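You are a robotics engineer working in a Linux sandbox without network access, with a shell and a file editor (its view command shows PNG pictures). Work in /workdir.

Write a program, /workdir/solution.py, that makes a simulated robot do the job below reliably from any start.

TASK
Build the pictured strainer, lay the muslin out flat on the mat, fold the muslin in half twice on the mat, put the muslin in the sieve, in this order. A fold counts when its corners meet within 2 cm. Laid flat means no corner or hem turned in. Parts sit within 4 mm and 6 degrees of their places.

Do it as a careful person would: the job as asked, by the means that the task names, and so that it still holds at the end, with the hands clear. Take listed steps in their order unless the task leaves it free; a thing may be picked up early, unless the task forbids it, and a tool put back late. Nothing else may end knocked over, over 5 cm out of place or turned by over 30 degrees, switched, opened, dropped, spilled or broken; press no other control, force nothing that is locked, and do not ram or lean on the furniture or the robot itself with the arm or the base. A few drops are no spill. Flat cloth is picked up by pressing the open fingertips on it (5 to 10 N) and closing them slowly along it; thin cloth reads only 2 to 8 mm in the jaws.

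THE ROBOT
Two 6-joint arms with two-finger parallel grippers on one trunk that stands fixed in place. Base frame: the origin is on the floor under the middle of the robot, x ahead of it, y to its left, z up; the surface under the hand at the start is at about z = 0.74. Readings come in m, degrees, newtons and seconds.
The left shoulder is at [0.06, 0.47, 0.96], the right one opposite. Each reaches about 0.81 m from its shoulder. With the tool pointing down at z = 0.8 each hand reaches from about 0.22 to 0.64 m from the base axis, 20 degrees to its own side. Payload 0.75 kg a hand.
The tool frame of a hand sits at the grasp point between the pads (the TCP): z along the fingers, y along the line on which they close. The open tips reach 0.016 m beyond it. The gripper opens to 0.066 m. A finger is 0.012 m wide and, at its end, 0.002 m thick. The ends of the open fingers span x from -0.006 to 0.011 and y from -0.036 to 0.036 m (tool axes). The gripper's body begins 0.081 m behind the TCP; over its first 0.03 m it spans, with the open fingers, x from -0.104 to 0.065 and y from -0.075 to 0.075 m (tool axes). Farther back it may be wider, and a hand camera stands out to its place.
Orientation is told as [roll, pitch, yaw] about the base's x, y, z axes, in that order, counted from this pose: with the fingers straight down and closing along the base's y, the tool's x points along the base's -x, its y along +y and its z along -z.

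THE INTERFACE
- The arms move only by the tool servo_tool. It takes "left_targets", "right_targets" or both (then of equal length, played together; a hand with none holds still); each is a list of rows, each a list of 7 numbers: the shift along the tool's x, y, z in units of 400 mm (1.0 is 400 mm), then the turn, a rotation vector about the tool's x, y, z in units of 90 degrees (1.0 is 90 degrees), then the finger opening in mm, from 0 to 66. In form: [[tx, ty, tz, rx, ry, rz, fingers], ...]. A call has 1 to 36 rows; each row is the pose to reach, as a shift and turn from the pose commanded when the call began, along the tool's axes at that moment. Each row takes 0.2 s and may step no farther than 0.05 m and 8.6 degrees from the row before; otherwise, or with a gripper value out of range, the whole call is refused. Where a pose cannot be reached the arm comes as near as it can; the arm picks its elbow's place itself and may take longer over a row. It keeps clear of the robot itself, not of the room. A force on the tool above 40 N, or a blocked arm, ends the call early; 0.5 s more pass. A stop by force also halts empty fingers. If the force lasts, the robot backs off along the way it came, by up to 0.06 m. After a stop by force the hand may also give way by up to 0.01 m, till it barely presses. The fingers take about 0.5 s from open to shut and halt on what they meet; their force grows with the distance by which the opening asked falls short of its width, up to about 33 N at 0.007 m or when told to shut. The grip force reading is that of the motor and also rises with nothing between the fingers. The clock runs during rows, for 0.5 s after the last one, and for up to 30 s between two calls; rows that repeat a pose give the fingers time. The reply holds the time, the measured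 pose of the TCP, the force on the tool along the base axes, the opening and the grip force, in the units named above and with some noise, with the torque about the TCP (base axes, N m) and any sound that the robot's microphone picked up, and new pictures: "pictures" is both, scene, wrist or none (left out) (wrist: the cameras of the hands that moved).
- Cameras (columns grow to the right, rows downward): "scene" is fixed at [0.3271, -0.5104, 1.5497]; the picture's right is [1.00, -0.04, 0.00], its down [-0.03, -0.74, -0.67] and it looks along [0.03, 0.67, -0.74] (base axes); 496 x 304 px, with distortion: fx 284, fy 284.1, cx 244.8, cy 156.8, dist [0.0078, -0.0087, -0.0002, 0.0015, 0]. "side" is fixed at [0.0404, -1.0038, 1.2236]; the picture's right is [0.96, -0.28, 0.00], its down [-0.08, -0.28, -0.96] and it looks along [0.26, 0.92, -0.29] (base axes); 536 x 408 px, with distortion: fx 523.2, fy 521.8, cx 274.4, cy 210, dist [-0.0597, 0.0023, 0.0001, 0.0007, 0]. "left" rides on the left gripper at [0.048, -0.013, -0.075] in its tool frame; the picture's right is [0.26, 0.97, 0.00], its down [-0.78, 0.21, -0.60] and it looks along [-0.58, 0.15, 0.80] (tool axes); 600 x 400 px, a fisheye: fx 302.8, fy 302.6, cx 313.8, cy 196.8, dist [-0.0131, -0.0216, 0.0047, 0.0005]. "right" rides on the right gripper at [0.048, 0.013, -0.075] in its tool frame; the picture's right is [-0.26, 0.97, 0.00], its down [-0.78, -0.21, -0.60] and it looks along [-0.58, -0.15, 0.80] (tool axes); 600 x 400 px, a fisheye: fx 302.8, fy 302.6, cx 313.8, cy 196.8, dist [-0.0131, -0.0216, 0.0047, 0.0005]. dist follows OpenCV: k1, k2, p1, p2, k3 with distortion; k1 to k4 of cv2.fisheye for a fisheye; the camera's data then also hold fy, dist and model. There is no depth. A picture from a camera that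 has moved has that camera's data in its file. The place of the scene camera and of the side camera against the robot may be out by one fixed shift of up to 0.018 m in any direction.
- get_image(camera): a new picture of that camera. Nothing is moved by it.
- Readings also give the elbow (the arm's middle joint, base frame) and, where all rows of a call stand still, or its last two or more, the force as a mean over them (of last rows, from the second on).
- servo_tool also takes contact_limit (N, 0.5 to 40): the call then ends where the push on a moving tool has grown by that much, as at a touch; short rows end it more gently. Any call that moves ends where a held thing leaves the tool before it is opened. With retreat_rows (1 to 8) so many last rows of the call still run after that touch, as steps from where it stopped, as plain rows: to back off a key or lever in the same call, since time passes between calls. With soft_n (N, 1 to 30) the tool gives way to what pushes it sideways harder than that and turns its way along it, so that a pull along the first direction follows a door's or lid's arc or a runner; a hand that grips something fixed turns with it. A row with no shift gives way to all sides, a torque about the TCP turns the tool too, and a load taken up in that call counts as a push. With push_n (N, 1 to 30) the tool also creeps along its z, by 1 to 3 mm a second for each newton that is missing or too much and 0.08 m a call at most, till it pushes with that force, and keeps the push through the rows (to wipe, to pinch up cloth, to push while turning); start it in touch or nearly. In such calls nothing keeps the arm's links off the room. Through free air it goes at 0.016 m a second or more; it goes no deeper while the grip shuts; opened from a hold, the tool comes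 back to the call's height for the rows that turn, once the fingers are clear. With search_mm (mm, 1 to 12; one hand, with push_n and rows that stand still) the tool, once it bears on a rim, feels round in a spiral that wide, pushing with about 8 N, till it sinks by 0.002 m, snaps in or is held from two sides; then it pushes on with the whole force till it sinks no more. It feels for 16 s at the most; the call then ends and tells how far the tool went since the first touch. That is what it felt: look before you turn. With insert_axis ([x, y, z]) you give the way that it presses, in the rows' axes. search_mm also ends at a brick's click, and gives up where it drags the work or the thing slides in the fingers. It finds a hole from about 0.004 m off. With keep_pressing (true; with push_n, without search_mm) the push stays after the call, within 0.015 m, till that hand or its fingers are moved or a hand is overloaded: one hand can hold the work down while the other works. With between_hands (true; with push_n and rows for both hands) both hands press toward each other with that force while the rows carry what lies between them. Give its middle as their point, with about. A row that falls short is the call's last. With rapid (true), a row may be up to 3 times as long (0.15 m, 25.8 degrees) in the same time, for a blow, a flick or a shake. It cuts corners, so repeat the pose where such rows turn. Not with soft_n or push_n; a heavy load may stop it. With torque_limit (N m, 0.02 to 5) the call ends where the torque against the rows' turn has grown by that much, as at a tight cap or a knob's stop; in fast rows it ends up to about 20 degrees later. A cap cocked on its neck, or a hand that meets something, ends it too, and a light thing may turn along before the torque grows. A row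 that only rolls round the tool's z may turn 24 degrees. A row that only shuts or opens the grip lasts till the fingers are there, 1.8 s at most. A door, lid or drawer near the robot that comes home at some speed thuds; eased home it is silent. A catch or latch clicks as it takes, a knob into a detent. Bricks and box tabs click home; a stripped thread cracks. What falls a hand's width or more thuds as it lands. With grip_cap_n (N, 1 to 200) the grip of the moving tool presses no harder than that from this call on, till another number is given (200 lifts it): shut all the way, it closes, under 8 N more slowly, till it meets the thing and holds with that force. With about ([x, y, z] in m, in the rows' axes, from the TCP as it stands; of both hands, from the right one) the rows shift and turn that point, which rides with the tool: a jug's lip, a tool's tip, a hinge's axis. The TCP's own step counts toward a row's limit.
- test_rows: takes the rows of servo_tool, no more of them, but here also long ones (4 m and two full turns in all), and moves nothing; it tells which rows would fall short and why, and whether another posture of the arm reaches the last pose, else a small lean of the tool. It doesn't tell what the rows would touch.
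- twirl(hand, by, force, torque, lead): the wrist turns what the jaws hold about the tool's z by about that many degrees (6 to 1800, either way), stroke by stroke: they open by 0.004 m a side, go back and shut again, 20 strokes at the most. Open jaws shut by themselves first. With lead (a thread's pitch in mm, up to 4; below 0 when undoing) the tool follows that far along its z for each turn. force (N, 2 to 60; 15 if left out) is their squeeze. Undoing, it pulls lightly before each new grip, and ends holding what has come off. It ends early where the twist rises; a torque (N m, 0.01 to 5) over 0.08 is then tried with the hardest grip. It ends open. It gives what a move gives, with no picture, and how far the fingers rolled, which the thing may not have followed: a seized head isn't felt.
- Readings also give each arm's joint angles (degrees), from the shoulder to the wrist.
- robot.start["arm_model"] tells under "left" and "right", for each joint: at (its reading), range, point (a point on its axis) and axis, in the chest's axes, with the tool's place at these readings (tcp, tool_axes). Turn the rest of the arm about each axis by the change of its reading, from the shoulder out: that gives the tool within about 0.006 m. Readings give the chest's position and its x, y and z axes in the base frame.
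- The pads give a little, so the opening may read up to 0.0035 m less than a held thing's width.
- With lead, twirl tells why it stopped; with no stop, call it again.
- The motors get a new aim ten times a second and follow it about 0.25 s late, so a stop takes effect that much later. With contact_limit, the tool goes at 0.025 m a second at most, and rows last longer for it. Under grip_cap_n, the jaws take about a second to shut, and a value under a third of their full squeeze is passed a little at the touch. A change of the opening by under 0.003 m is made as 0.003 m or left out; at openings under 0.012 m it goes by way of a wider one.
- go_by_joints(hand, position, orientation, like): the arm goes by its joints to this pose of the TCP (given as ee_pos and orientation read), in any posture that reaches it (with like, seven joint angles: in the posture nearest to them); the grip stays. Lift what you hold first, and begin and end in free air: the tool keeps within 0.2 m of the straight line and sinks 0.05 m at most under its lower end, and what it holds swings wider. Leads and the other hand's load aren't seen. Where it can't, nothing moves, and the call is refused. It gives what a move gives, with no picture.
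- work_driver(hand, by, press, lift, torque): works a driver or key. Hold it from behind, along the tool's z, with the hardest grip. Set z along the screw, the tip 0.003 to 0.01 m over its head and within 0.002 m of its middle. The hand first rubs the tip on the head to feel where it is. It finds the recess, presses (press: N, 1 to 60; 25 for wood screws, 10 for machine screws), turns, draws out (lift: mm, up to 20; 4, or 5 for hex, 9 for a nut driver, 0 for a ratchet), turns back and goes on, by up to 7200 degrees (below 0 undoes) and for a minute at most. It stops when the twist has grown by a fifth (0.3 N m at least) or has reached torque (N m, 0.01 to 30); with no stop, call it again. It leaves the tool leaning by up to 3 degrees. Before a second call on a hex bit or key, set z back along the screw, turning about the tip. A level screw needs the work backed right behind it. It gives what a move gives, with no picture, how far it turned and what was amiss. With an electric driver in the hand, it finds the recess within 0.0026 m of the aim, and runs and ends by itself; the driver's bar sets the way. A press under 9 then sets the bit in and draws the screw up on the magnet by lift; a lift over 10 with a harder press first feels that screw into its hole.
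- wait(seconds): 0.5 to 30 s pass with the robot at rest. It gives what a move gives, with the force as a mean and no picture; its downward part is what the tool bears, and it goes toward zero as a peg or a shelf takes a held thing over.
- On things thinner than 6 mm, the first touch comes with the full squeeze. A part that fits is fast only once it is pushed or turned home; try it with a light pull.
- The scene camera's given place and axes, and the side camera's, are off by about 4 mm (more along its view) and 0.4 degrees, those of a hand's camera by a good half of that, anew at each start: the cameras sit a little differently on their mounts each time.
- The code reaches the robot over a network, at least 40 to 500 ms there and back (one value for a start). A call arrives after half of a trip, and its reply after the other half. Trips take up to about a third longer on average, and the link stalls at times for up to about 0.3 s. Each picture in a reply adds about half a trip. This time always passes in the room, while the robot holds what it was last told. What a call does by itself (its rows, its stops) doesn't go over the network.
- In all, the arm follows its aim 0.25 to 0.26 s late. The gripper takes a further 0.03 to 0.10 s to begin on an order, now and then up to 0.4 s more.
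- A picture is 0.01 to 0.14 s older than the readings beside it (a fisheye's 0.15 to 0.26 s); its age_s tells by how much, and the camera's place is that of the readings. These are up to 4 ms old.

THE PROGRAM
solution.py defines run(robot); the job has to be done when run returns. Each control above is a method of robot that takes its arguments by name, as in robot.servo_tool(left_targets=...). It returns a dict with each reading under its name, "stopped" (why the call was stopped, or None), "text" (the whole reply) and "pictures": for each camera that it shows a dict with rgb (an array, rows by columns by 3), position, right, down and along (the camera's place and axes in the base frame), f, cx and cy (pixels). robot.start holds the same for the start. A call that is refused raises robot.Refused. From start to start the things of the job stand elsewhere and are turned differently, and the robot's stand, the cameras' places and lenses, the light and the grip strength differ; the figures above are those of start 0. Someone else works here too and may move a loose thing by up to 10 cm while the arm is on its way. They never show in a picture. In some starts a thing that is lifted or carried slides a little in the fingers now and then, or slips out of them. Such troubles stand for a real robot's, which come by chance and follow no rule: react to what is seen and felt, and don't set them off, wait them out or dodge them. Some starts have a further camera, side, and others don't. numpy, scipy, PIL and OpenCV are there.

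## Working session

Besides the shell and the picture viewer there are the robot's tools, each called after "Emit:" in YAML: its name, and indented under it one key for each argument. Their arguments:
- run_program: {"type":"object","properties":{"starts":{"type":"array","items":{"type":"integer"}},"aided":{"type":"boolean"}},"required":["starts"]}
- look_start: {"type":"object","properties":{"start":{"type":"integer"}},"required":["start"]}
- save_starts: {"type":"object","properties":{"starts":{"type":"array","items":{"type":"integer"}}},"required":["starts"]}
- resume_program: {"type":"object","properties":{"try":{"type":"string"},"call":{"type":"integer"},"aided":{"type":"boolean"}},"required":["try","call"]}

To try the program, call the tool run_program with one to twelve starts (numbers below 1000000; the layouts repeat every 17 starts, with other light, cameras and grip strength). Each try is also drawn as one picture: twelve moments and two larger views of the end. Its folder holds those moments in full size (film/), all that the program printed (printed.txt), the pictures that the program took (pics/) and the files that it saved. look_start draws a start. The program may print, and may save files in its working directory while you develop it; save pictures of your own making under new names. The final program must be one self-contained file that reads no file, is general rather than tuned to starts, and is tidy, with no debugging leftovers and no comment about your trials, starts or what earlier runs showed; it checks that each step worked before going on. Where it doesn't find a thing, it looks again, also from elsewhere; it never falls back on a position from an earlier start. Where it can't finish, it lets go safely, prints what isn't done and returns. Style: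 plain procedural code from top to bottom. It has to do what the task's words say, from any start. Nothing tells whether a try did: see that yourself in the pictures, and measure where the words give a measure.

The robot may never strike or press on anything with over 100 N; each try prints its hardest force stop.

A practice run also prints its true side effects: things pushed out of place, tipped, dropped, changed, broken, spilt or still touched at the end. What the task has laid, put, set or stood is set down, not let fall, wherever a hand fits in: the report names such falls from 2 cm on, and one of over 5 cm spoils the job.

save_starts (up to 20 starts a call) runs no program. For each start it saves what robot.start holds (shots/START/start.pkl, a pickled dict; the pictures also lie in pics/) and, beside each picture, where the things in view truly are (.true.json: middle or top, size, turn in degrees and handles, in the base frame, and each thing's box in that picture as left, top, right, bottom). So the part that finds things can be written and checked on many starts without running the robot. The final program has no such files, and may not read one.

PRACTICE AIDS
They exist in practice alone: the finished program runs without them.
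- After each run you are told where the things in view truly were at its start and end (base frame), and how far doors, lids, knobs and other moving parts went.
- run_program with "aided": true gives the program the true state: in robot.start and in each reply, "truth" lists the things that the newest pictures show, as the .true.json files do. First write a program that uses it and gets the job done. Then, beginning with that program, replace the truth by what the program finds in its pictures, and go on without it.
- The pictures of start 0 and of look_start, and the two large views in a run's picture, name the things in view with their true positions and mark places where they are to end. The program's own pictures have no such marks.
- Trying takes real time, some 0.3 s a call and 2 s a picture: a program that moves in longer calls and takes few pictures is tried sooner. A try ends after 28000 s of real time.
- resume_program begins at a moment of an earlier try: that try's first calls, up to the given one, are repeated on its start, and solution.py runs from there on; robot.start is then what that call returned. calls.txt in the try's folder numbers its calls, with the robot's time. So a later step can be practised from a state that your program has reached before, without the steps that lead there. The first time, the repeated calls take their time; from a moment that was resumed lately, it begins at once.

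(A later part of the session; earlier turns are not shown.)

Emit:
run_program:
  starts: [51,52,53,54,55,56,57,58,59,60,61,62]
  aided: true

```text
start 51: the program ran to its end; ended at 545 s after 148 calls; force stops 0; side effects: none; picture: runs/041_start51/film.png
truly, at the start (base frame, m): strainer base middle [0.334, 0.348, 0.748], turned -89.0 degrees; drip dish middle [0.591, 0.543, 0.76], turned -85.0 degrees; catch can middle [0.506, 0.57, 0.774], turned -85.0 degrees; strainer post middle [0.512, 0.686, 0.81], turned -85.0 degrees; strainer post middle [0.516, 0.642, 0.81], turned -85.0 degrees; strainer post middle [0.572, 0.692, 0.81], turned -85.0 degrees; strainer post middle [0.576, 0.647, 0.81], turned -85.0 degrees; tin hopper middle [0.332, 0.662, 0.784], turned -89.0 degrees; sieve middle [0.544, 0.367, 0.757], turned -97.0 degrees; muslin middle [0.555, -0.253, 0.754], its own corners [[0.544, -0.183, 0.741], [0.49, -0.228, 0.741], [0.584, -0.291, 0.767], [0.629, -0.221, 0.741]], 22% lying open; mat top [0.409, 0.009, 0.744], turned -74.0 degrees; sieve top [0.544, 0.367, 0.744], turned -97.0 degrees; mat middle [0.409, 0.009, 0.742], turned -74.0 degrees; hopper board middle [0.332, 0.662, 0.772], turned -89.0 degrees; yellow t-shirt middle [0.542, 0.881, 0.773], its own corners (two of the hem, then the upper outer ends) [[0.557, 0.925, 0.741], [0.562, 0.87, 0.741], [0.561, 0.782, 0.741], [0.491, 0.926, 0.741]], the middle of its top edge [0.54, 0.851, 0.797], 19% lying open
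truly, at the end (base frame, m): strainer base middle [0.334, 0.348, 0.748], turned -89.0 degrees; drip dish middle [0.591, 0.543, 0.76], turned -85.0 degrees; catch can middle [0.506, 0.57, 0.774], turned -85.0 degrees; strainer post middle [0.512, 0.686, 0.81], turned -85.0 degrees; strainer post middle [0.516, 0.642, 0.81], turned -85.0 degrees; strainer post middle [0.572, 0.692, 0.81], turned -85.0 degrees; strainer post middle [0.576, 0.647, 0.81], turned -85.0 degrees; tin hopper middle [0.332, 0.662, 0.784], turned -89.0 degrees; sieve middle [0.544, 0.367, 0.757], turned -97.0 degrees; muslin middle [0.41, 0.007, 0.746], its own corners [[0.272, 0.105, 0.745], [0.322, -0.125, 0.756], [0.552, -0.091, 0.749], [0.499, 0.13, 0.757]], 97% lying open; mat top [0.409, 0.008, 0.744], turned -74.0 degrees; sieve top [0.544, 0.367, 0.744], turned -97.0 degrees; hopper board middle [0.332, 0.662, 0.772], turned -89.0 degrees
wall 2009 cpu 12 [147 539.9] GIVEUP LATE

start 52: the program ran to its end; ended at 611 s after 196 calls; force stops 0; side effects: none; picture: runs/041_start52/film.png
truly, at the start (base frame, m): strainer base middle [0.338, 0.353, 0.748], turned -87.0 degrees; drip dish middle [0.583, 0.548, 0.76], turned -91.0 degrees; catch can middle [0.502, 0.585, 0.774], turned -91.0 degrees; strainer post middle [0.521, 0.7, 0.81], turned -91.0 degrees; strainer post middle [0.52, 0.655, 0.81], turned -91.0 degrees; strainer post middle [0.581, 0.699, 0.81], turned -91.0 degrees; strainer post middle [0.58, 0.654, 0.81], turned -91.0 degrees; tin hopper middle [0.335, 0.661, 0.784], turned -85.0 degrees; sieve middle [0.57, 0.355, 0.757], turned -97.0 degrees; muslin middle [0.555, -0.253, 0.754], its own corners [[0.544, -0.183, 0.741],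 [0.49, -0.228, 0.741], [0.584, -0.291, 0.767], [0.629, -0.221, 0.741]], 22% lying open; mat top [0.404, 0.049, 0.744], turned -87.0 degrees; sieve top [0.57, 0.355, 0.744], turned -97.0 degrees; mat middle [0.404, 0.049, 0.742], turned -87.0 degrees; hopper board middle [0.335, 0.661, 0.772], turned -85.0 degrees; yellow t-shirt middle [0.542, 0.881, 0.773], its own corners (two of the hem, then the upper outer ends) [[0.557, 0.925, 0.741], [0.562, 0.87, 0.741], [0.561, 0.782, 0.741], [0.491, 0.926, 0.741]], the middle of its top edge [0.54, 0.851, 0.797], 19% lying open
truly, at the end (base frame, m): strainer base middle [0.338, 0.353, 0.748], turned -87.0 degrees; drip dish middle [0.583, 0.548, 0.76], turned -91.0 degrees; catch can middle [0.502, 0.585, 0.774], turned -91.0 degrees; strainer post middle [0.521, 0.7, 0.81], turned -91.0 degrees; strainer post middle [0.52, 0.655, 0.81], turned -91.0 degrees; strainer post middle [0.581, 0.699, 0.81], turned -91.0 degrees; strainer post middle [0.58, 0.654, 0.81], turned -91.0 degrees; tin hopper middle [0.335, 0.661, 0.784], turned -85.0 degrees; sieve middle [0.57, 0.355, 0.757], turned -97.0 degrees; muslin middle [0.448, 0.12, 0.749], its own corners [[0.443, 0.2, 0.765], [0.452, 0.195, 0.758], [0.445, 0.19, 0.745], [0.453, 0.19, 0.745]], 27% lying open; mat top [0.403, 0.049, 0.744], turned -87.0 degrees; sieve top [0.57, 0.355, 0.744], turned -97.0 degrees; mat middle [0.403, 0.049, 0.742], turned -87.0 degrees; hopper board middle [0.335, 0.661, 0.772], turned -85.0 degrees
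wall 1971 cpu 15 [195 606.0] GIVEUP LATE

start 53: the program ran to its end; ended at 772 s after 249 calls; force stops 0; side effects: none; picture: runs/041_start53/film.png
truly, at the start (base frame, m): strainer base middle [0.298, 0.404, 0.748], turned -93.0 degrees; drip dish middle [0.596, 0.55, 0.76], turned -85.0 degrees; catch can middle [0.511, 0.578, 0.774], turned -85.0 degrees; strainer post middle [0.517, 0.694, 0.81], turned -85.0 degrees; strainer post middle [0.521, 0.649, 0.81], turned -85.0 degrees; strainer post middle [0.577, 0.699, 0.81], turned -85.0 degrees; strainer post middle [0.581, 0.654, 0.81], turned -85.0 degrees; tin hopper middle [0.342, 0.697, 0.784], turned -93.0 degrees; sieve middle [0.535, 0.376, 0.757], turned -98.0 degrees; muslin middle [0.555, -0.253, 0.754], its own corners [[0.544, -0.183, 0.741], [0.49, -0.228, 0.741], [0.584, -0.291, 0.767], [0.629, -0.221, 0.741]], 22% lying open; mat top [0.41, 0.046, 0.744], turned -109.0 degrees; sieve top [0.535, 0.376, 0.744], turned -98.0 degrees; mat middle [0.41, 0.046, 0.742], turned -109.0 degrees; leg board middle [0.554, 0.612, 0.75], turned -85.0 degrees; hopper board middle [0.342, 0.697, 0.772], turned -93.0 degrees
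truly, at the end (base frame, m): strainer base middle [0.298, 0.404, 0.748], turned -93.0 degrees; drip dish middle [0.596, 0.55, 0.76], turned -85.0 degrees; catch can middle [0.511, 0.578, 0.774], turned -85.0 degrees; strainer post middle [0.517, 0.694, 0.81], turned -85.0 degrees; strainer post middle [0.521, 0.649, 0.81], turned -85.0 degrees; strainer post middle [0.577, 0.699, 0.81], turned -85.0 degrees; strainer post middle [0.581, 0.654, 0.81], turned -85.0 degrees; tin hopper middle [0.342, 0.697, 0.784], turned -93.0 degrees; sieve middle [0.535, 0.376, 0.757], turned -98.0 degrees; muslin middle [0.543, 0.384, 0.749], its own corners [[0.59, 0.428, 0.746], [0.6, 0.409, 0.745], [0.602, 0.44, 0.745], [0.617, 0.407, 0.745]], 28% lying open; mat top [0.409, 0.047, 0.744], turned -109.0 degrees; sieve top [0.535, 0.376, 0.744], turned -98.0 degrees; mat middle [0.409, 0.047, 0.742], turned -109.0 degrees
wall 2939 cpu 19 [248 768.8] mat off [ 0.748  -1.8768  0.1004]

start 54: the program ran to its end; ended at 546 s after 163 calls; force stops 0; side effects: none; picture: runs/041_start54/film.png
truly, at the start (base frame, m): strainer base middle [0.322, 0.379, 0.748], turned -101.0 degrees; drip dish middle [0.576, 0.545, 0.76], turned -90.0 degrees; catch can middle [0.494, 0.58, 0.774], turned -90.0 degrees; strainer post middle [0.51, 0.695, 0.81], turned -90.0 degrees; strainer post middle [0.51, 0.65, 0.81], turned -90.0 degrees; strainer post middle [0.57, 0.695, 0.81], turned -90.0 degrees; strainer post middle [0.57, 0.65, 0.81], turned -90.0 degrees; tin hopper middle [0.322, 0.697, 0.784], turned -91.0 degrees; sieve middle [0.553, 0.385, 0.757], turned -94.0 degrees; muslin middle [0.555, -0.253, 0.754], its own corners [[0.544, -0.183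, 0.741], [0.49, -0.228, 0.741], [0.584, -0.291, 0.767], [0.629, -0.221, 0.741]], 22% lying open; mat top [0.428, 0.028, 0.744], turned -97.0 degrees; sieve top [0.553, 0.385, 0.744], turned -94.0 degrees; mat middle [0.428, 0.028, 0.742], turned -97.0 degrees; hopper board middle [0.322, 0.697, 0.772], turned -91.0 degrees
truly, at the end (base frame, m): strainer base middle [0.322, 0.379, 0.748], turned -101.0 degrees; drip dish middle [0.576, 0.545, 0.76], turned -90.0 degrees; catch can middle [0.494, 0.58, 0.774], turned -90.0 degrees; strainer post middle [0.51, 0.695, 0.81], turned -90.0 degrees; strainer post middle [0.51, 0.65, 0.81], turned -90.0 degrees; strainer post middle [0.57, 0.695, 0.81], turned -90.0 degrees; strainer post middle [0.57, 0.65, 0.81], turned -90.0 degrees; tin hopper middle [0.322, 0.697, 0.784], turned -91.0 degrees; sieve middle [0.553, 0.385, 0.757], turned -94.0 degrees; muslin middle [0.422, 0.027, 0.746], its own corners [[0.539, -0.096, 0.748], [0.295, -0.087, 0.745], [0.309, 0.154, 0.754], [0.513, 0.108, 0.75]], 96% lying open; mat top [0.428, 0.029, 0.744], turned -96.0 degrees; sieve top [0.553, 0.385, 0.744], turned -94.0 degrees; mat middle [0.428, 0.029, 0.742], turned -96.0 degrees
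wall 1874 cpu 13 [162 541.6] GIVEUP LATE

start 55: the program ran to its end; ended at 663 s after 206 calls; force stops 0; side effects: none; picture: runs/041_start55/film.png
truly, at the start (base frame, m): strainer base middle [0.309, 0.37, 0.748], turned -89.0 degrees; drip dish middle [0.579, 0.554, 0.76], turned -90.0 degrees; catch can middle [0.497, 0.589, 0.774], turned -90.0 degrees; strainer post middle [0.513, 0.704, 0.81], turned -90.0 degrees; strainer post middle [0.513, 0.659, 0.81], turned -90.0 degrees; strainer post middle [0.573, 0.704, 0.81], turned -90.0 degrees; strainer post middle [0.573, 0.659, 0.81], turned -90.0 degrees; tin hopper middle [0.344, 0.689, 0.784], turned -92.0 degrees; sieve middle [0.535, 0.37, 0.757], turned -85.0 degrees; muslin middle [0.555, -0.253, 0.754], its own corners [[0.544, -0.183, 0.741], [0.49, -0.228, 0.741], [0.584, -0.291, 0.767], [0.629, -0.221, 0.741]], 22% lying open; mat top [0.417, 0.051, 0.744], turned -101.0 degrees; sieve top [0.535, 0.37, 0.744], turned -85.0 degrees; mat middle [0.417, 0.051, 0.742], turned -101.0 degrees; hopper board middle [0.344, 0.689, 0.772], turned -92.0 degrees; yellow t-shirt middle [0.542, 0.881, 0.773], its own corners (two of the hem, then the upper outer ends) [[0.557, 0.925, 0.741], [0.562, 0.87, 0.741], [0.561, 0.782, 0.741], [0.491, 0.926, 0.741]], the middle of its top edge [0.54, 0.851, 0.797], 19% lying open
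truly, at the end (base frame, m): strainer base middle [0.309, 0.37, 0.748], turned -89.0 degrees; drip dish middle [0.579, 0.554, 0.76], turned -90.0 degrees; catch can middle [0.497, 0.589, 0.774], turned -90.0 degrees; strainer post middle [0.513, 0.704, 0.81], turned -90.0 degrees; strainer post middle [0.513, 0.659, 0.81], turned -90.0 degrees; strainer post middle [0.573, 0.704, 0.81], turned -90.0 degrees; strainer post middle [0.573, 0.659, 0.81], turned -90.0 degrees; tin hopper middle [0.344, 0.689, 0.784], turned -92.0 degrees; sieve middle [0.535, 0.37, 0.757], turned -85.0 degrees; muslin middle [0.545, 0.385, 0.75], its own corners [[0.595, 0.317, 0.756], [0.589, 0.334, 0.748], [0.596, 0.331, 0.748], [0.591, 0.348, 0.744]], 27% lying open; mat top [0.417, 0.051, 0.744], turned -100.0 degrees; sieve top [0.535, 0.37, 0.744], turned -85.0 degrees; mat middle [0.417, 0.051, 0.742], turned -100.0 degrees
wall 2398 cpu 15 [205 659.4] mat off [ 0.4858  0.0252 -0.0363]

start 56: the program ran to its end; ended at 728 s after 215 calls; force stops 0; side effects: none; picture: runs/041_start56/film.png
truly, at the start (base frame, m): strainer base middle [0.332, 0.385, 0.748], turned -89.0 degrees; drip dish middle [0.584, 0.542, 0.76], turned -94.0 degrees; catch can middle [0.504, 0.583, 0.774], turned -94.0 degrees; strainer post middle [0.528, 0.697, 0.81], turned -94.0 degrees; strainer post middle [0.525, 0.652, 0.81], turned -94.0 degrees; strainer post middle [0.588, 0.692, 0.81], turned -94.0 degrees; strainer post middle [0.585, 0.647, 0.81], turned -94.0 degrees; tin hopper middle [0.314, 0.655, 0.784], turned -90.0 degrees; sieve middle [0.532, 0.363, 0.757], turned -87.0 degrees; muslin middle [0.555, -0.253, 0.754], its own corners [[0.544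, -0.183, 0.741], [0.49, -0.228, 0.741], [0.584, -0.291, 0.767], [0.629, -0.221, 0.741]], 22% lying open; mat top [0.396, 0.011, 0.744], turned -77.0 degrees; sieve top [0.532, 0.363, 0.744], turned -87.0 degrees; mat middle [0.396, 0.011, 0.742], turned -77.0 degrees; hopper board middle [0.314, 0.655, 0.772], turned -90.0 degrees; yellow t-shirt middle [0.542, 0.881, 0.773], its own corners (two of the hem, then the upper outer ends) [[0.557, 0.925, 0.741], [0.562, 0.87, 0.741], [0.561, 0.782, 0.741], [0.491, 0.926, 0.741]], the middle of its top edge [0.54, 0.851, 0.797], 19% lying open
truly, at the end (base frame, m): strainer base middle [0.332, 0.385, 0.748], turned -89.0 degrees; drip dish middle [0.584, 0.542, 0.76], turned -94.0 degrees; catch can middle [0.504, 0.583, 0.774], turned -94.0 degrees; strainer post middle [0.528, 0.697, 0.81], turned -94.0 degrees; strainer post middle [0.525, 0.652, 0.81], turned -94.0 degrees; strainer post middle [0.588, 0.692, 0.81], turned -94.0 degrees; strainer post middle [0.585, 0.647, 0.81], turned -94.0 degrees; tin hopper middle [0.314, 0.655, 0.784], turned -90.0 degrees; sieve middle [0.532, 0.363, 0.757], turned -87.0 degrees; muslin middle [0.412, 0.007, 0.749], its own corners [[0.525, 0.079, 0.745], [0.52, 0.065, 0.757], [0.398, -0.108, 0.781], [0.392, -0.1, 0.744]], 47% lying open; mat top [0.396, 0.012, 0.744], turned -76.0 degrees; sieve top [0.532, 0.363, 0.744], turned -87.0 degrees; hopper board middle [0.314, 0.655, 0.772], turned -90.0 degrees
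wall 2239 cpu 18 [214 723.2] GIVEUP LATE

start 57: the program ran to its end; ended at 540 s after 161 calls; force stops 0; side effects: none; picture: runs/041_start57/film.png
truly, at the start (base frame, m): strainer base middle [0.317, 0.357, 0.748], turned -92.0 degrees; drip dish middle [0.571, 0.547, 0.76], turned -94.0 degrees; catch can middle [0.492, 0.589, 0.774], turned -94.0 degrees; strainer post middle [0.517, 0.702, 0.81], turned -94.0 degrees; strainer post middle [0.513, 0.657, 0.81], turned -94.0 degrees; strainer post middle [0.577, 0.697, 0.81], turned -94.0 degrees; strainer post middle [0.573, 0.653, 0.81], turned -94.0 degrees; tin hopper middle [0.335, 0.638, 0.784], turned -90.0 degrees; sieve middle [0.534, 0.366, 0.757], turned -75.0 degrees; muslin middle [0.555, -0.253, 0.754], its own corners [[0.544, -0.183, 0.741], [0.49, -0.228, 0.741], [0.584, -0.291, 0.767], [0.629, -0.221, 0.741]], 22% lying open; mat top [0.397, 0.057, 0.744], turned -89.0 degrees; sieve top [0.534, 0.366, 0.744], turned -75.0 degrees; mat middle [0.397, 0.057, 0.742], turned -89.0 degrees; hopper board middle [0.335, 0.638, 0.772], turned -90.0 degrees; yellow t-shirt middle [0.542, 0.881, 0.773], its own corners (two of the hem, then the upper outer ends) [[0.557, 0.925, 0.741], [0.562, 0.87, 0.741], [0.561, 0.782, 0.741], [0.491, 0.926, 0.741]], the middle of its top edge [0.54, 0.851, 0.797], 19% lying open
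truly, at the end (base frame, m): strainer base middle [0.317, 0.357, 0.748], turned -92.0 degrees; drip dish middle [0.571, 0.547, 0.76], turned -94.0 degrees; catch can middle [0.492, 0.589, 0.774], turned -94.0 degrees; strainer post middle [0.517, 0.702, 0.81], turned -94.0 degrees; strainer post middle [0.513, 0.657, 0.81], turned -94.0 degrees; strainer post middle [0.577, 0.697, 0.81], turned -94.0 degrees; strainer post middle [0.573, 0.653, 0.81], turned -94.0 degrees; tin hopper middle [0.335, 0.638, 0.784], turned -90.0 degrees; sieve middle [0.534, 0.366, 0.757], turned -75.0 degrees; muslin middle [0.366, 0.118, 0.762], its own corners [[0.381, 0.067, 0.744], [0.43, 0.141, 0.755], [0.388, 0.109, 0.754], [0.353, 0.01, 0.745]], 23% lying open; mat top [0.398, 0.047, 0.744], turned -90.0 degrees; sieve top [0.534, 0.366, 0.744], turned -75.0 degrees; mat middle [0.398, 0.047, 0.742], turned -90.0 degrees; hopper board middle [0.335, 0.638, 0.772], turned -90.0 degrees
wall 1855 cpu 12 [160 535.1] GIVEUP LATE

start 58: the program ran to its end; ended at 540 s after 166 calls; force stops 0; side effects: none; picture: runs/041_start58/film.png
truly, at the start (base frame, m): strainer base middle [0.304, 0.397, 0.748], turned -94.0 degrees; drip dish middle [0.576, 0.545, 0.76], turned -90.0 degrees; catch can middle [0.494, 0.58, 0.774], turned -90.0 degrees; strainer post middle [0.51, 0.695, 0.81], turned -90.0 degrees; strainer post middle [0.51, 0.65, 0.81], turned -90.0 degrees; strainer post middle [0.57, 0.695, 0.81], turned -90.0 degrees; strainer post middle [0.57, 0.65, 0.81], turned -90.0 degrees; tin hopper middle [0.308, 0.692, 0.784], turned -86.0 degrees; sieve middle [0.514, 0.369, 0.757], turned -96.0 degrees; muslin middle [0.555, -0.253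, 0.754], its own corners [[0.544, -0.183, 0.741], [0.49, -0.228, 0.741], [0.584, -0.291, 0.767], [0.629, -0.221, 0.741]], 22% lying open; mat top [0.42, 0.081, 0.744], turned -88.0 degrees; sieve top [0.514, 0.369, 0.744], turned -96.0 degrees; mat middle [0.42, 0.081, 0.742], turned -88.0 degrees; hopper board middle [0.308, 0.692, 0.772], turned -86.0 degrees; leg board middle [0.54, 0.61, 0.75], turned -90.0 degrees
truly, at the end (base frame, m): strainer base middle [0.304, 0.397, 0.748], turned -94.0 degrees; drip dish middle [0.576, 0.545, 0.76], turned -90.0 degrees; catch can middle [0.494, 0.58, 0.774], turned -90.0 degrees; strainer post middle [0.51, 0.695, 0.81], turned -90.0 degrees; strainer post middle [0.51, 0.65, 0.81], turned -90.0 degrees; strainer post middle [0.57, 0.695, 0.81], turned -90.0 degrees; strainer post middle [0.57, 0.65, 0.81], turned -90.0 degrees; tin hopper middle [0.308, 0.692, 0.784], turned -86.0 degrees; sieve middle [0.514, 0.369, 0.757], turned -96.0 degrees; muslin middle [0.421, 0.063, 0.745], its own corners [[0.299, 0.184, 0.749], [0.542, 0.182, 0.75], [0.544, -0.054, 0.745], [0.303, -0.058, 0.757]], 98% lying open; mat top [0.42, 0.081, 0.744], turned -88.0 degrees; sieve top [0.514, 0.369, 0.744], turned -96.0 degrees; mat middle [0.42, 0.081, 0.742], turned -88.0 degrees
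wall 1773 cpu 14 [165 535.2] GIVEUP LATE

start 59: the program ran to its end; ended at 612 s after 185 calls; force stops 0; side effects: none; picture: runs/041_start59/film.png
truly, at the start (base frame, m): strainer base middle [0.311, 0.392, 0.748], turned -99.0 degrees; drip dish middle [0.596, 0.557, 0.76], turned -85.0 degrees; catch can middle [0.511, 0.585, 0.774], turned -85.0 degrees; strainer post middle [0.518, 0.701, 0.81], turned -85.0 degrees; strainer post middle [0.522, 0.656, 0.81], turned -85.0 degrees; strainer post middle [0.578, 0.706, 0.81], turned -85.0 degrees; strainer post middle [0.582, 0.661, 0.81], turned -85.0 degrees; tin hopper middle [0.318, 0.679, 0.784], turned -96.0 degrees; sieve middle [0.545, 0.365, 0.757], turned -104.0 degrees; muslin middle [0.555, -0.253, 0.754], its own corners [[0.544, -0.183, 0.741], [0.49, -0.228, 0.741], [0.584, -0.291, 0.767], [0.629, -0.221, 0.741]], 22% lying open; mat top [0.381, 0.051, 0.744], turned -83.0 degrees; sieve top [0.545, 0.365, 0.744], turned -104.0 degrees; mat middle [0.381, 0.051, 0.742], turned -83.0 degrees; hopper board middle [0.318, 0.679, 0.772], turned -96.0 degrees; yellow t-shirt middle [0.542, 0.881, 0.773], its own corners (two of the hem, then the upper outer ends) [[0.557, 0.925, 0.741], [0.562, 0.87, 0.741], [0.561, 0.782, 0.741], [0.491, 0.926, 0.741]], the middle of its top edge [0.54, 0.851, 0.797], 19% lying open
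truly, at the end (base frame, m): strainer base middle [0.311, 0.392, 0.748], turned -99.0 degrees; drip dish middle [0.596, 0.557, 0.76], turned -85.0 degrees; catch can middle [0.511, 0.585, 0.774], turned -85.0 degrees; strainer post middle [0.518, 0.701, 0.81], turned -85.0 degrees; strainer post middle [0.522, 0.656, 0.81], turned -85.0 degrees; strainer post middle [0.578, 0.706, 0.81], turned -85.0 degrees; strainer post middle [0.582, 0.661, 0.81], turned -85.0 degrees; tin hopper middle [0.318, 0.679, 0.784], turned -96.0 degrees; sieve middle [0.545, 0.365, 0.757], turned -104.0 degrees; muslin middle [0.543, 0.366, 0.748], its own corners [[0.506, 0.435, 0.752], [0.509, 0.432, 0.748], [0.515, 0.439, 0.754], [0.515, 0.439, 0.745]], 26% lying open; mat top [0.381, 0.05, 0.744], turned -83.0 degrees; sieve top [0.545, 0.365, 0.744], turned -104.0 degrees; mat middle [0.381, 0.05, 0.742], turned -83.0 degrees
wall 2056 cpu 13 [184 608.2] mat off [-2.2189  1.377  -0.4574]

start 60: the program ran to its end; ended at 739 s after 247 calls; force stops 0; side effects: none; picture: runs/041_start60/film.png
truly, at the start (base frame, m): strainer base middle [0.334, 0.371, 0.748], turned -91.0 degrees; drip dish middle [0.575, 0.546, 0.76], turned -89.0 degrees; catch can middle [0.492, 0.58, 0.774], turned -89.0 degrees; strainer post middle [0.507, 0.695, 0.81], turned -89.0 degrees; strainer post middle [0.507, 0.65, 0.81], turned -89.0 degrees; strainer post middle [0.567, 0.696, 0.81], turned -89.0 degrees; strainer post middle [0.567, 0.651, 0.81], turned -89.0 degrees; tin hopper middle [0.324, 0.645, 0.784], turned -79.0 degrees; sieve middle [0.54, 0.351, 0.757], turned -93.0 degrees; muslin middle [0.555, -0.253, 0.754], its own corners [[0.544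, -0.183, 0.741], [0.49, -0.228, 0.741], [0.584, -0.291, 0.767], [0.629, -0.221, 0.741]], 22% lying open; mat top [0.424, 0.059, 0.744], turned -97.0 degrees; sieve top [0.54, 0.351, 0.744], turned -93.0 degrees; hopper board middle [0.324, 0.645, 0.772], turned -79.0 degrees; mat middle [0.424, 0.059, 0.742], turned -97.0 degrees; yellow t-shirt middle [0.542, 0.881, 0.773], its own corners (two of the hem, then the upper outer ends) [[0.557, 0.925, 0.741], [0.562, 0.87, 0.741], [0.561, 0.782, 0.741], [0.491, 0.926, 0.741]], the middle of its top edge [0.54, 0.851, 0.797], 19% lying open
truly, at the end (base frame, m): strainer base middle [0.334, 0.371, 0.748], turned -91.0 degrees; drip dish middle [0.575, 0.546, 0.76], turned -89.0 degrees; catch can middle [0.492, 0.58, 0.774], turned -89.0 degrees; strainer post middle [0.507, 0.695, 0.81], turned -89.0 degrees; strainer post middle [0.507, 0.65, 0.81], turned -89.0 degrees; strainer post middle [0.567, 0.696, 0.81], turned -89.0 degrees; strainer post middle [0.567, 0.651, 0.81], turned -89.0 degrees; tin hopper middle [0.324, 0.645, 0.784], turned -79.0 degrees; sieve middle [0.54, 0.351, 0.757], turned -93.0 degrees; muslin middle [0.554, 0.353, 0.748], its own corners [[0.583, 0.28, 0.754], [0.606, 0.294, 0.748], [0.602, 0.297, 0.75], [0.608, 0.3, 0.749]], 27% lying open; mat top [0.431, 0.05, 0.744], turned -97.0 degrees; sieve top [0.54, 0.351, 0.744], turned -93.0 degrees; hopper board middle [0.324, 0.645, 0.772], turned -79.0 degrees; mat middle [0.431, 0.05, 0.742], turned -97.0 degrees
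wall 2627 cpu 19 [246 735.2] F2 dragged   L2 180-110  5 | U2  -6  -2  6 | U1  -6   3  4 | L1 -32  -3 10 | spread 32 planar 32

start 61: the program ran to its end; ended at 792 s after 222 calls; force stops 0; side effects: none; picture: runs/041_start61/film.png
truly, at the start (base frame, m): strainer base middle [0.316, 0.353, 0.748], turned -96.0 degrees; drip dish middle [0.576, 0.545, 0.76], turned -90.0 degrees; catch can middle [0.494, 0.58, 0.774], turned -90.0 degrees; strainer post middle [0.51, 0.695, 0.81], turned -90.0 degrees; strainer post middle [0.51, 0.65, 0.81], turned -90.0 degrees; strainer post middle [0.57, 0.695, 0.81], turned -90.0 degrees; strainer post middle [0.57, 0.65, 0.81], turned -90.0 degrees; tin hopper middle [0.343, 0.636, 0.784], turned -88.0 degrees; sieve middle [0.588, 0.359, 0.757], turned -87.0 degrees; muslin middle [0.555, -0.253, 0.754], its own corners [[0.544, -0.183, 0.741], [0.49, -0.228, 0.741], [0.584, -0.291, 0.767], [0.629, -0.221, 0.741]], 22% lying open; mat top [0.388, 0.019, 0.744], turned -101.0 degrees; sieve top [0.588, 0.359, 0.744], turned -87.0 degrees; mat middle [0.388, 0.019, 0.742], turned -101.0 degrees; hopper board middle [0.343, 0.636, 0.772], turned -88.0 degrees; yellow t-shirt middle [0.542, 0.881, 0.773], its own corners (two of the hem, then the upper outer ends) [[0.557, 0.925, 0.741], [0.562, 0.87, 0.741], [0.561, 0.782, 0.741], [0.491, 0.926, 0.741]], the middle of its top edge [0.54, 0.851, 0.797], 19% lying open
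truly, at the end (base frame, m): strainer base middle [0.316, 0.353, 0.748], turned -96.0 degrees; drip dish middle [0.576, 0.545, 0.76], turned -90.0 degrees; catch can middle [0.494, 0.58, 0.774], turned -90.0 degrees; strainer post middle [0.51, 0.695, 0.81], turned -90.0 degrees; strainer post middle [0.51, 0.65, 0.81], turned -90.0 degrees; strainer post middle [0.57, 0.695, 0.81], turned -90.0 degrees; strainer post middle [0.57, 0.65, 0.81], turned -90.0 degrees; tin hopper middle [0.343, 0.636, 0.784], turned -88.0 degrees; sieve middle [0.588, 0.359, 0.757], turned -87.0 degrees; muslin middle [0.573, 0.362, 0.748], its own corners [[0.524, 0.427, 0.752], [0.525, 0.422, 0.745], [0.529, 0.417, 0.745], [0.523, 0.399, 0.745]], 27% lying open; mat top [0.388, 0.019, 0.744], turned -102.0 degrees; sieve top [0.588, 0.359, 0.744], turned -87.0 degrees; hopper board middle [0.343, 0.636, 0.772], turned -88.0 degrees; mat middle [0.388, 0.019, 0.742], turned -102.0 degrees
wall 2515 cpu 17 [221 787.6] mat off [-0.2237  0.6093  0.0426]

start 62: the program ran to its end; ended at 536 s after 156 calls; force stops 0; side effects: none; picture: runs/041_start62/film.png
truly, at the start (base frame, m): strainer base middle [0.317, 0.344, 0.748], turned -87.0 degrees; drip dish middle [0.597, 0.551, 0.76], turned -85.0 degrees; catch can middle [0.512, 0.578, 0.774], turned -85.0 degrees; strainer post middle [0.517, 0.694, 0.81], turned -85.0 degrees; strainer post middle [0.521, 0.649, 0.81], turned -85.0 degrees; strainer post middle [0.577, 0.7, 0.81], turned -85.0 degrees; strainer post middle [0.581, 0.655, 0.81], turned -85.0 degrees; tin hopper middle [0.341, 0.636, 0.784], turned -94.0 degrees; sieve middle [0.539, 0.364, 0.757], turned -79.0 degrees; muslin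 middle [0.555, -0.253, 0.754], its own corners [[0.544, -0.183, 0.741], [0.49, -0.228, 0.741], [0.584, -0.291, 0.767], [0.629, -0.221, 0.741]], 22% lying open; mat top [0.423, 0.035, 0.744], turned -88.0 degrees; sieve top [0.539, 0.364, 0.744], turned -79.0 degrees; mat middle [0.423, 0.035, 0.742], turned -88.0 degrees; hopper board middle [0.341, 0.636, 0.772], turned -94.0 degrees; yellow t-shirt middle [0.542, 0.881, 0.773], its own corners (two of the hem, then the upper outer ends) [[0.557, 0.925, 0.741], [0.561, 0.87, 0.741], [0.561, 0.782, 0.741], [0.49, 0.926, 0.741]], the middle of its top edge [0.54, 0.851, 0.797], 19% lying open
truly, at the end (base frame, m): strainer base middle [0.317, 0.344, 0.748], turned -87.0 degrees; drip dish middle [0.597, 0.551, 0.76], turned -85.0 degrees; catch can middle [0.512, 0.578, 0.774], turned -85.0 degrees; strainer post middle [0.517, 0.694, 0.81], turned -85.0 degrees; strainer post middle [0.521, 0.649, 0.81], turned -85.0 degrees; strainer post middle [0.577, 0.7, 0.81], turned -85.0 degrees; strainer post middle [0.581, 0.655, 0.81], turned -85.0 degrees; tin hopper middle [0.341, 0.636, 0.784], turned -94.0 degrees; sieve middle [0.539, 0.364, 0.757], turned -79.0 degrees; muslin middle [0.417, 0.018, 0.755], its own corners [[0.437, 0.075, 0.745], [0.407, -0.099, 0.745], [0.41, -0.104, 0.757], [0.412, 0.075, 0.749]], 31% lying open; mat top [0.422, 0.031, 0.744], turned -89.0 degrees; sieve top [0.539, 0.364, 0.744], turned -79.0 degrees; hopper board middle [0.341, 0.636, 0.772], turned -94.0 degrees; mat middle [0.422, 0.031, 0.742], turned -89.0 degrees
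wall 1815 cpu 12 [155 530.7] GIVEUP LATE
```

```bash
cd /workdir; cp -r src src_041; cat s8.py; python3 s8.py 041
```

```text
"""flatten history: per look, action before it, measured share/gaps, true openness and corner errors"""
import sys,re,glob,ast,numpy as np
def cerr(c):
    c=np.array(c);best=None
    for o in (c,c[::-1]):
        z=(o[:,:2]-o[:,:2].mean(0))@[1,1j];
        for drop in range(4):
            k=[i for i in range(4) if i!=drop];id_=.24/2**.5*1j**np.arange(4);a=z[k]-z[k].mean();b=id_[k]-id_[k].mean();r=(a*b.conj()).sum();r/=abs(r)
            e=np.abs(z-((id_-id_[k].mean())*r+z[k].mean()))
            if best is None or e.sum()<best.sum(): best=e if o is c else e[::-1]
    return best
for d in sorted(glob.glob(f'runs/{sys.argv[1]}_start*'),key=lambda d:int(d.split('start')[1])):
    k=d.split('start')[1]
    if len(sys.argv)>2 and k not in sys.argv[2:]: continue
    L=open(d+'/log.txt').read().split('\n');act='';out=[]
    for i,l in enumerate(L):
        t=l.split('] ',1)[-1]
        if t.startswith('plan '): act=('H' if 'True' in t else 'S')+('+' if float(t.split()[3])>0 else '-')+('r' if abs(float(t.split()[4]))>.8 else '')
        elif t.startswith('strokes'): act='m%d'%t.count("('")
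        elif t.startswith('VAR1'): break
        elif t.startswith('drag '): act+=str(int(float(t.split()[1])*100))
        elif t.startswith('fold plan') or t.startswith('end turn') or t.startswith('TRIAL'): act='x'
        elif t.startswith('FLAT'): out.append('FLAT')
        elif t.startswith('seen '):
            if act=='x': act='';continue
            sh=float(t.split()[1]);g=[int(float(x)) for x in re.search(r'gaps \[(.*?)\]',t).group(1).split()]
            m=re.search(r'(\[\[.*\]\]) (\S+)',L[i+1]);c=ast.literal_eval(m.group(1))
            out.append('%s:%d'%(act or 'D',sh*100)+('/%d g%d e%d z%d'%(float(m.group(2))*100,max(g),cerr(c).max()*1e3,np.array(c)[:,2].max()*1e3-744) if sh>.9 else ''));act=''
    print(k,' | '.join(out))
51 D:21 | D:32 | H-7:81 | H+3:105/98 g5 e16 z5 | D:104/99 g6 e17 z5 | D:103/96 g28 e39 z5 | D:105/99 g5 e17 z5 | H-7:106/100 g2 e4 z5 | FLAT | D:56 | H-r7:54 | S+3:100/95 g22 e28 z14 | H-r7:92/86 g51 e91 z13 | H+3:103/97 g12 e22 z13
52 D:21 | D:36 | H-7:40 | S+0:87 | H-r7:104/99 g10 e16 z9 | D:103/98 g9 e18 z9 | FLAT | D:51 | D:27 | D:27 | D:28 | D:28
53 D:21 | D:30 | H-7:48 | H-7:40 | H+3:45 | S-7:86 | H-7:87 | H-7:89 | H-7:89 | H+3:105/99 g5 e6 z6 | D:105/98 g4 e6 z6 | FLAT | D:49 | D:48 | D:48 | D:27 | D:29
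54 D:21 | D:43 | S-7:79 | H+5:105/99 g17 e17 z4 | D:105/99 g11 e8 z4 | FLAT | D:45 | H+5:49 | H+5:62 | H+5:103/96 g15 e16 z12 | D:102/95 g7 e25 z11 | D:103/96 g25 e49 z10
55 D:20 | D:31 | S+0:55 | H-r7:81 | H+5:103/98 g8 e6 z11 | D:103/98 g7 e5 z10 | FLAT | D:49 | D:49 | D:49 | D:27
56 D:20 | D:36 | H+3:104/98 g4 e19 z7 | D:103/98 g6 e22 z6 | D:103/96 g26 e44 z6 | D:104/97 g16 e41 z6 | H-r7:104/99 g14 e15 z11 | H-r7:105/99 g12 e14 z15 | D:104/99 g14 e13 z8 | D:97/92 g40 e38 z7 | D:101/95 g23 e34 z6 | H-r:103/98 g13 e30 z14 | H+3:101/95 g14 e14 z11 | D:101/95 g17 e14 z11 | D:97/91 g38 e40 z11 | D:105/99 g5 e2 z12 | FLAT | D:50 | D:50 | D:48 | D:48
57 D:22 | D:31 | H+0:78 | H-7:103/97 g8 e11 z7 | FLAT | D:51 | D:26 | D:26 | D:24 | D:23 | D:20
58 D:21 | D:36 | H+r5:40 | S+r5:83 | H+5:87 | H-r7:102/97 g11 e9 z12 | D:101/96 g12 e14 z12 | D:98/93 g35 e42 z12 | D:100/95 g19 e36 z13 | H-r7:98/94 g14 e17 z11 | H+5:99/93 g27 e65 z10 | D:98/93 g27 e65 z9 | D:95/89 g38 e95 z9 | H-7:103/98 g2 e2 z13
59 D:21 | D:30 | S-0:56 | H+0:97/92 g22 e52 z16 | D:98/93 g23 e52 z12 | D:92/86 g42 e63 z8 | D:96/90 g41 e43 z9 | H-r7:105/100 g7 e13 z19 | D:105/100 g5 e12 z19 | FLAT | D:49 | D:27
60 D:20 | D:31 | S+0:40 | S-r0:63 | H+5:92/86 g18 e42 z1 | H-r:91/86 g19 e45 z1 | H-r7:99/94 g11 e21 z13 | D:99/93 g11 e20 z11 | D:95/89 g29 e36 z9 | H+5:104/99 g9 e9 z5 | D:105/99 g10 e10 z5 | FLAT | D:50 | D:27
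61 D:21 | D:34 | H-7:45 | H+0:87 | H+0:99/94 g15 e41 z1 | D:99/94 g17 e41 z1 | D:98/93 g29 e59 z4 | D:99/94 g19 e48 z3 | H-7:104/98 g6 e14 z8 | D:103/97 g7 e10 z8 | D:98/93 g30 e26 z8 | D:104/99 g2 e5 z7 | FLAT | D:51 | D:26 | D:27
62 D:22 | D:40 | S+0:86 | H-7:104/98 g7 e8 z9 | D:103/98 g10 e6 z9 | FLAT | D:51 | D:28 | D:31 | D:31 | D:30
```

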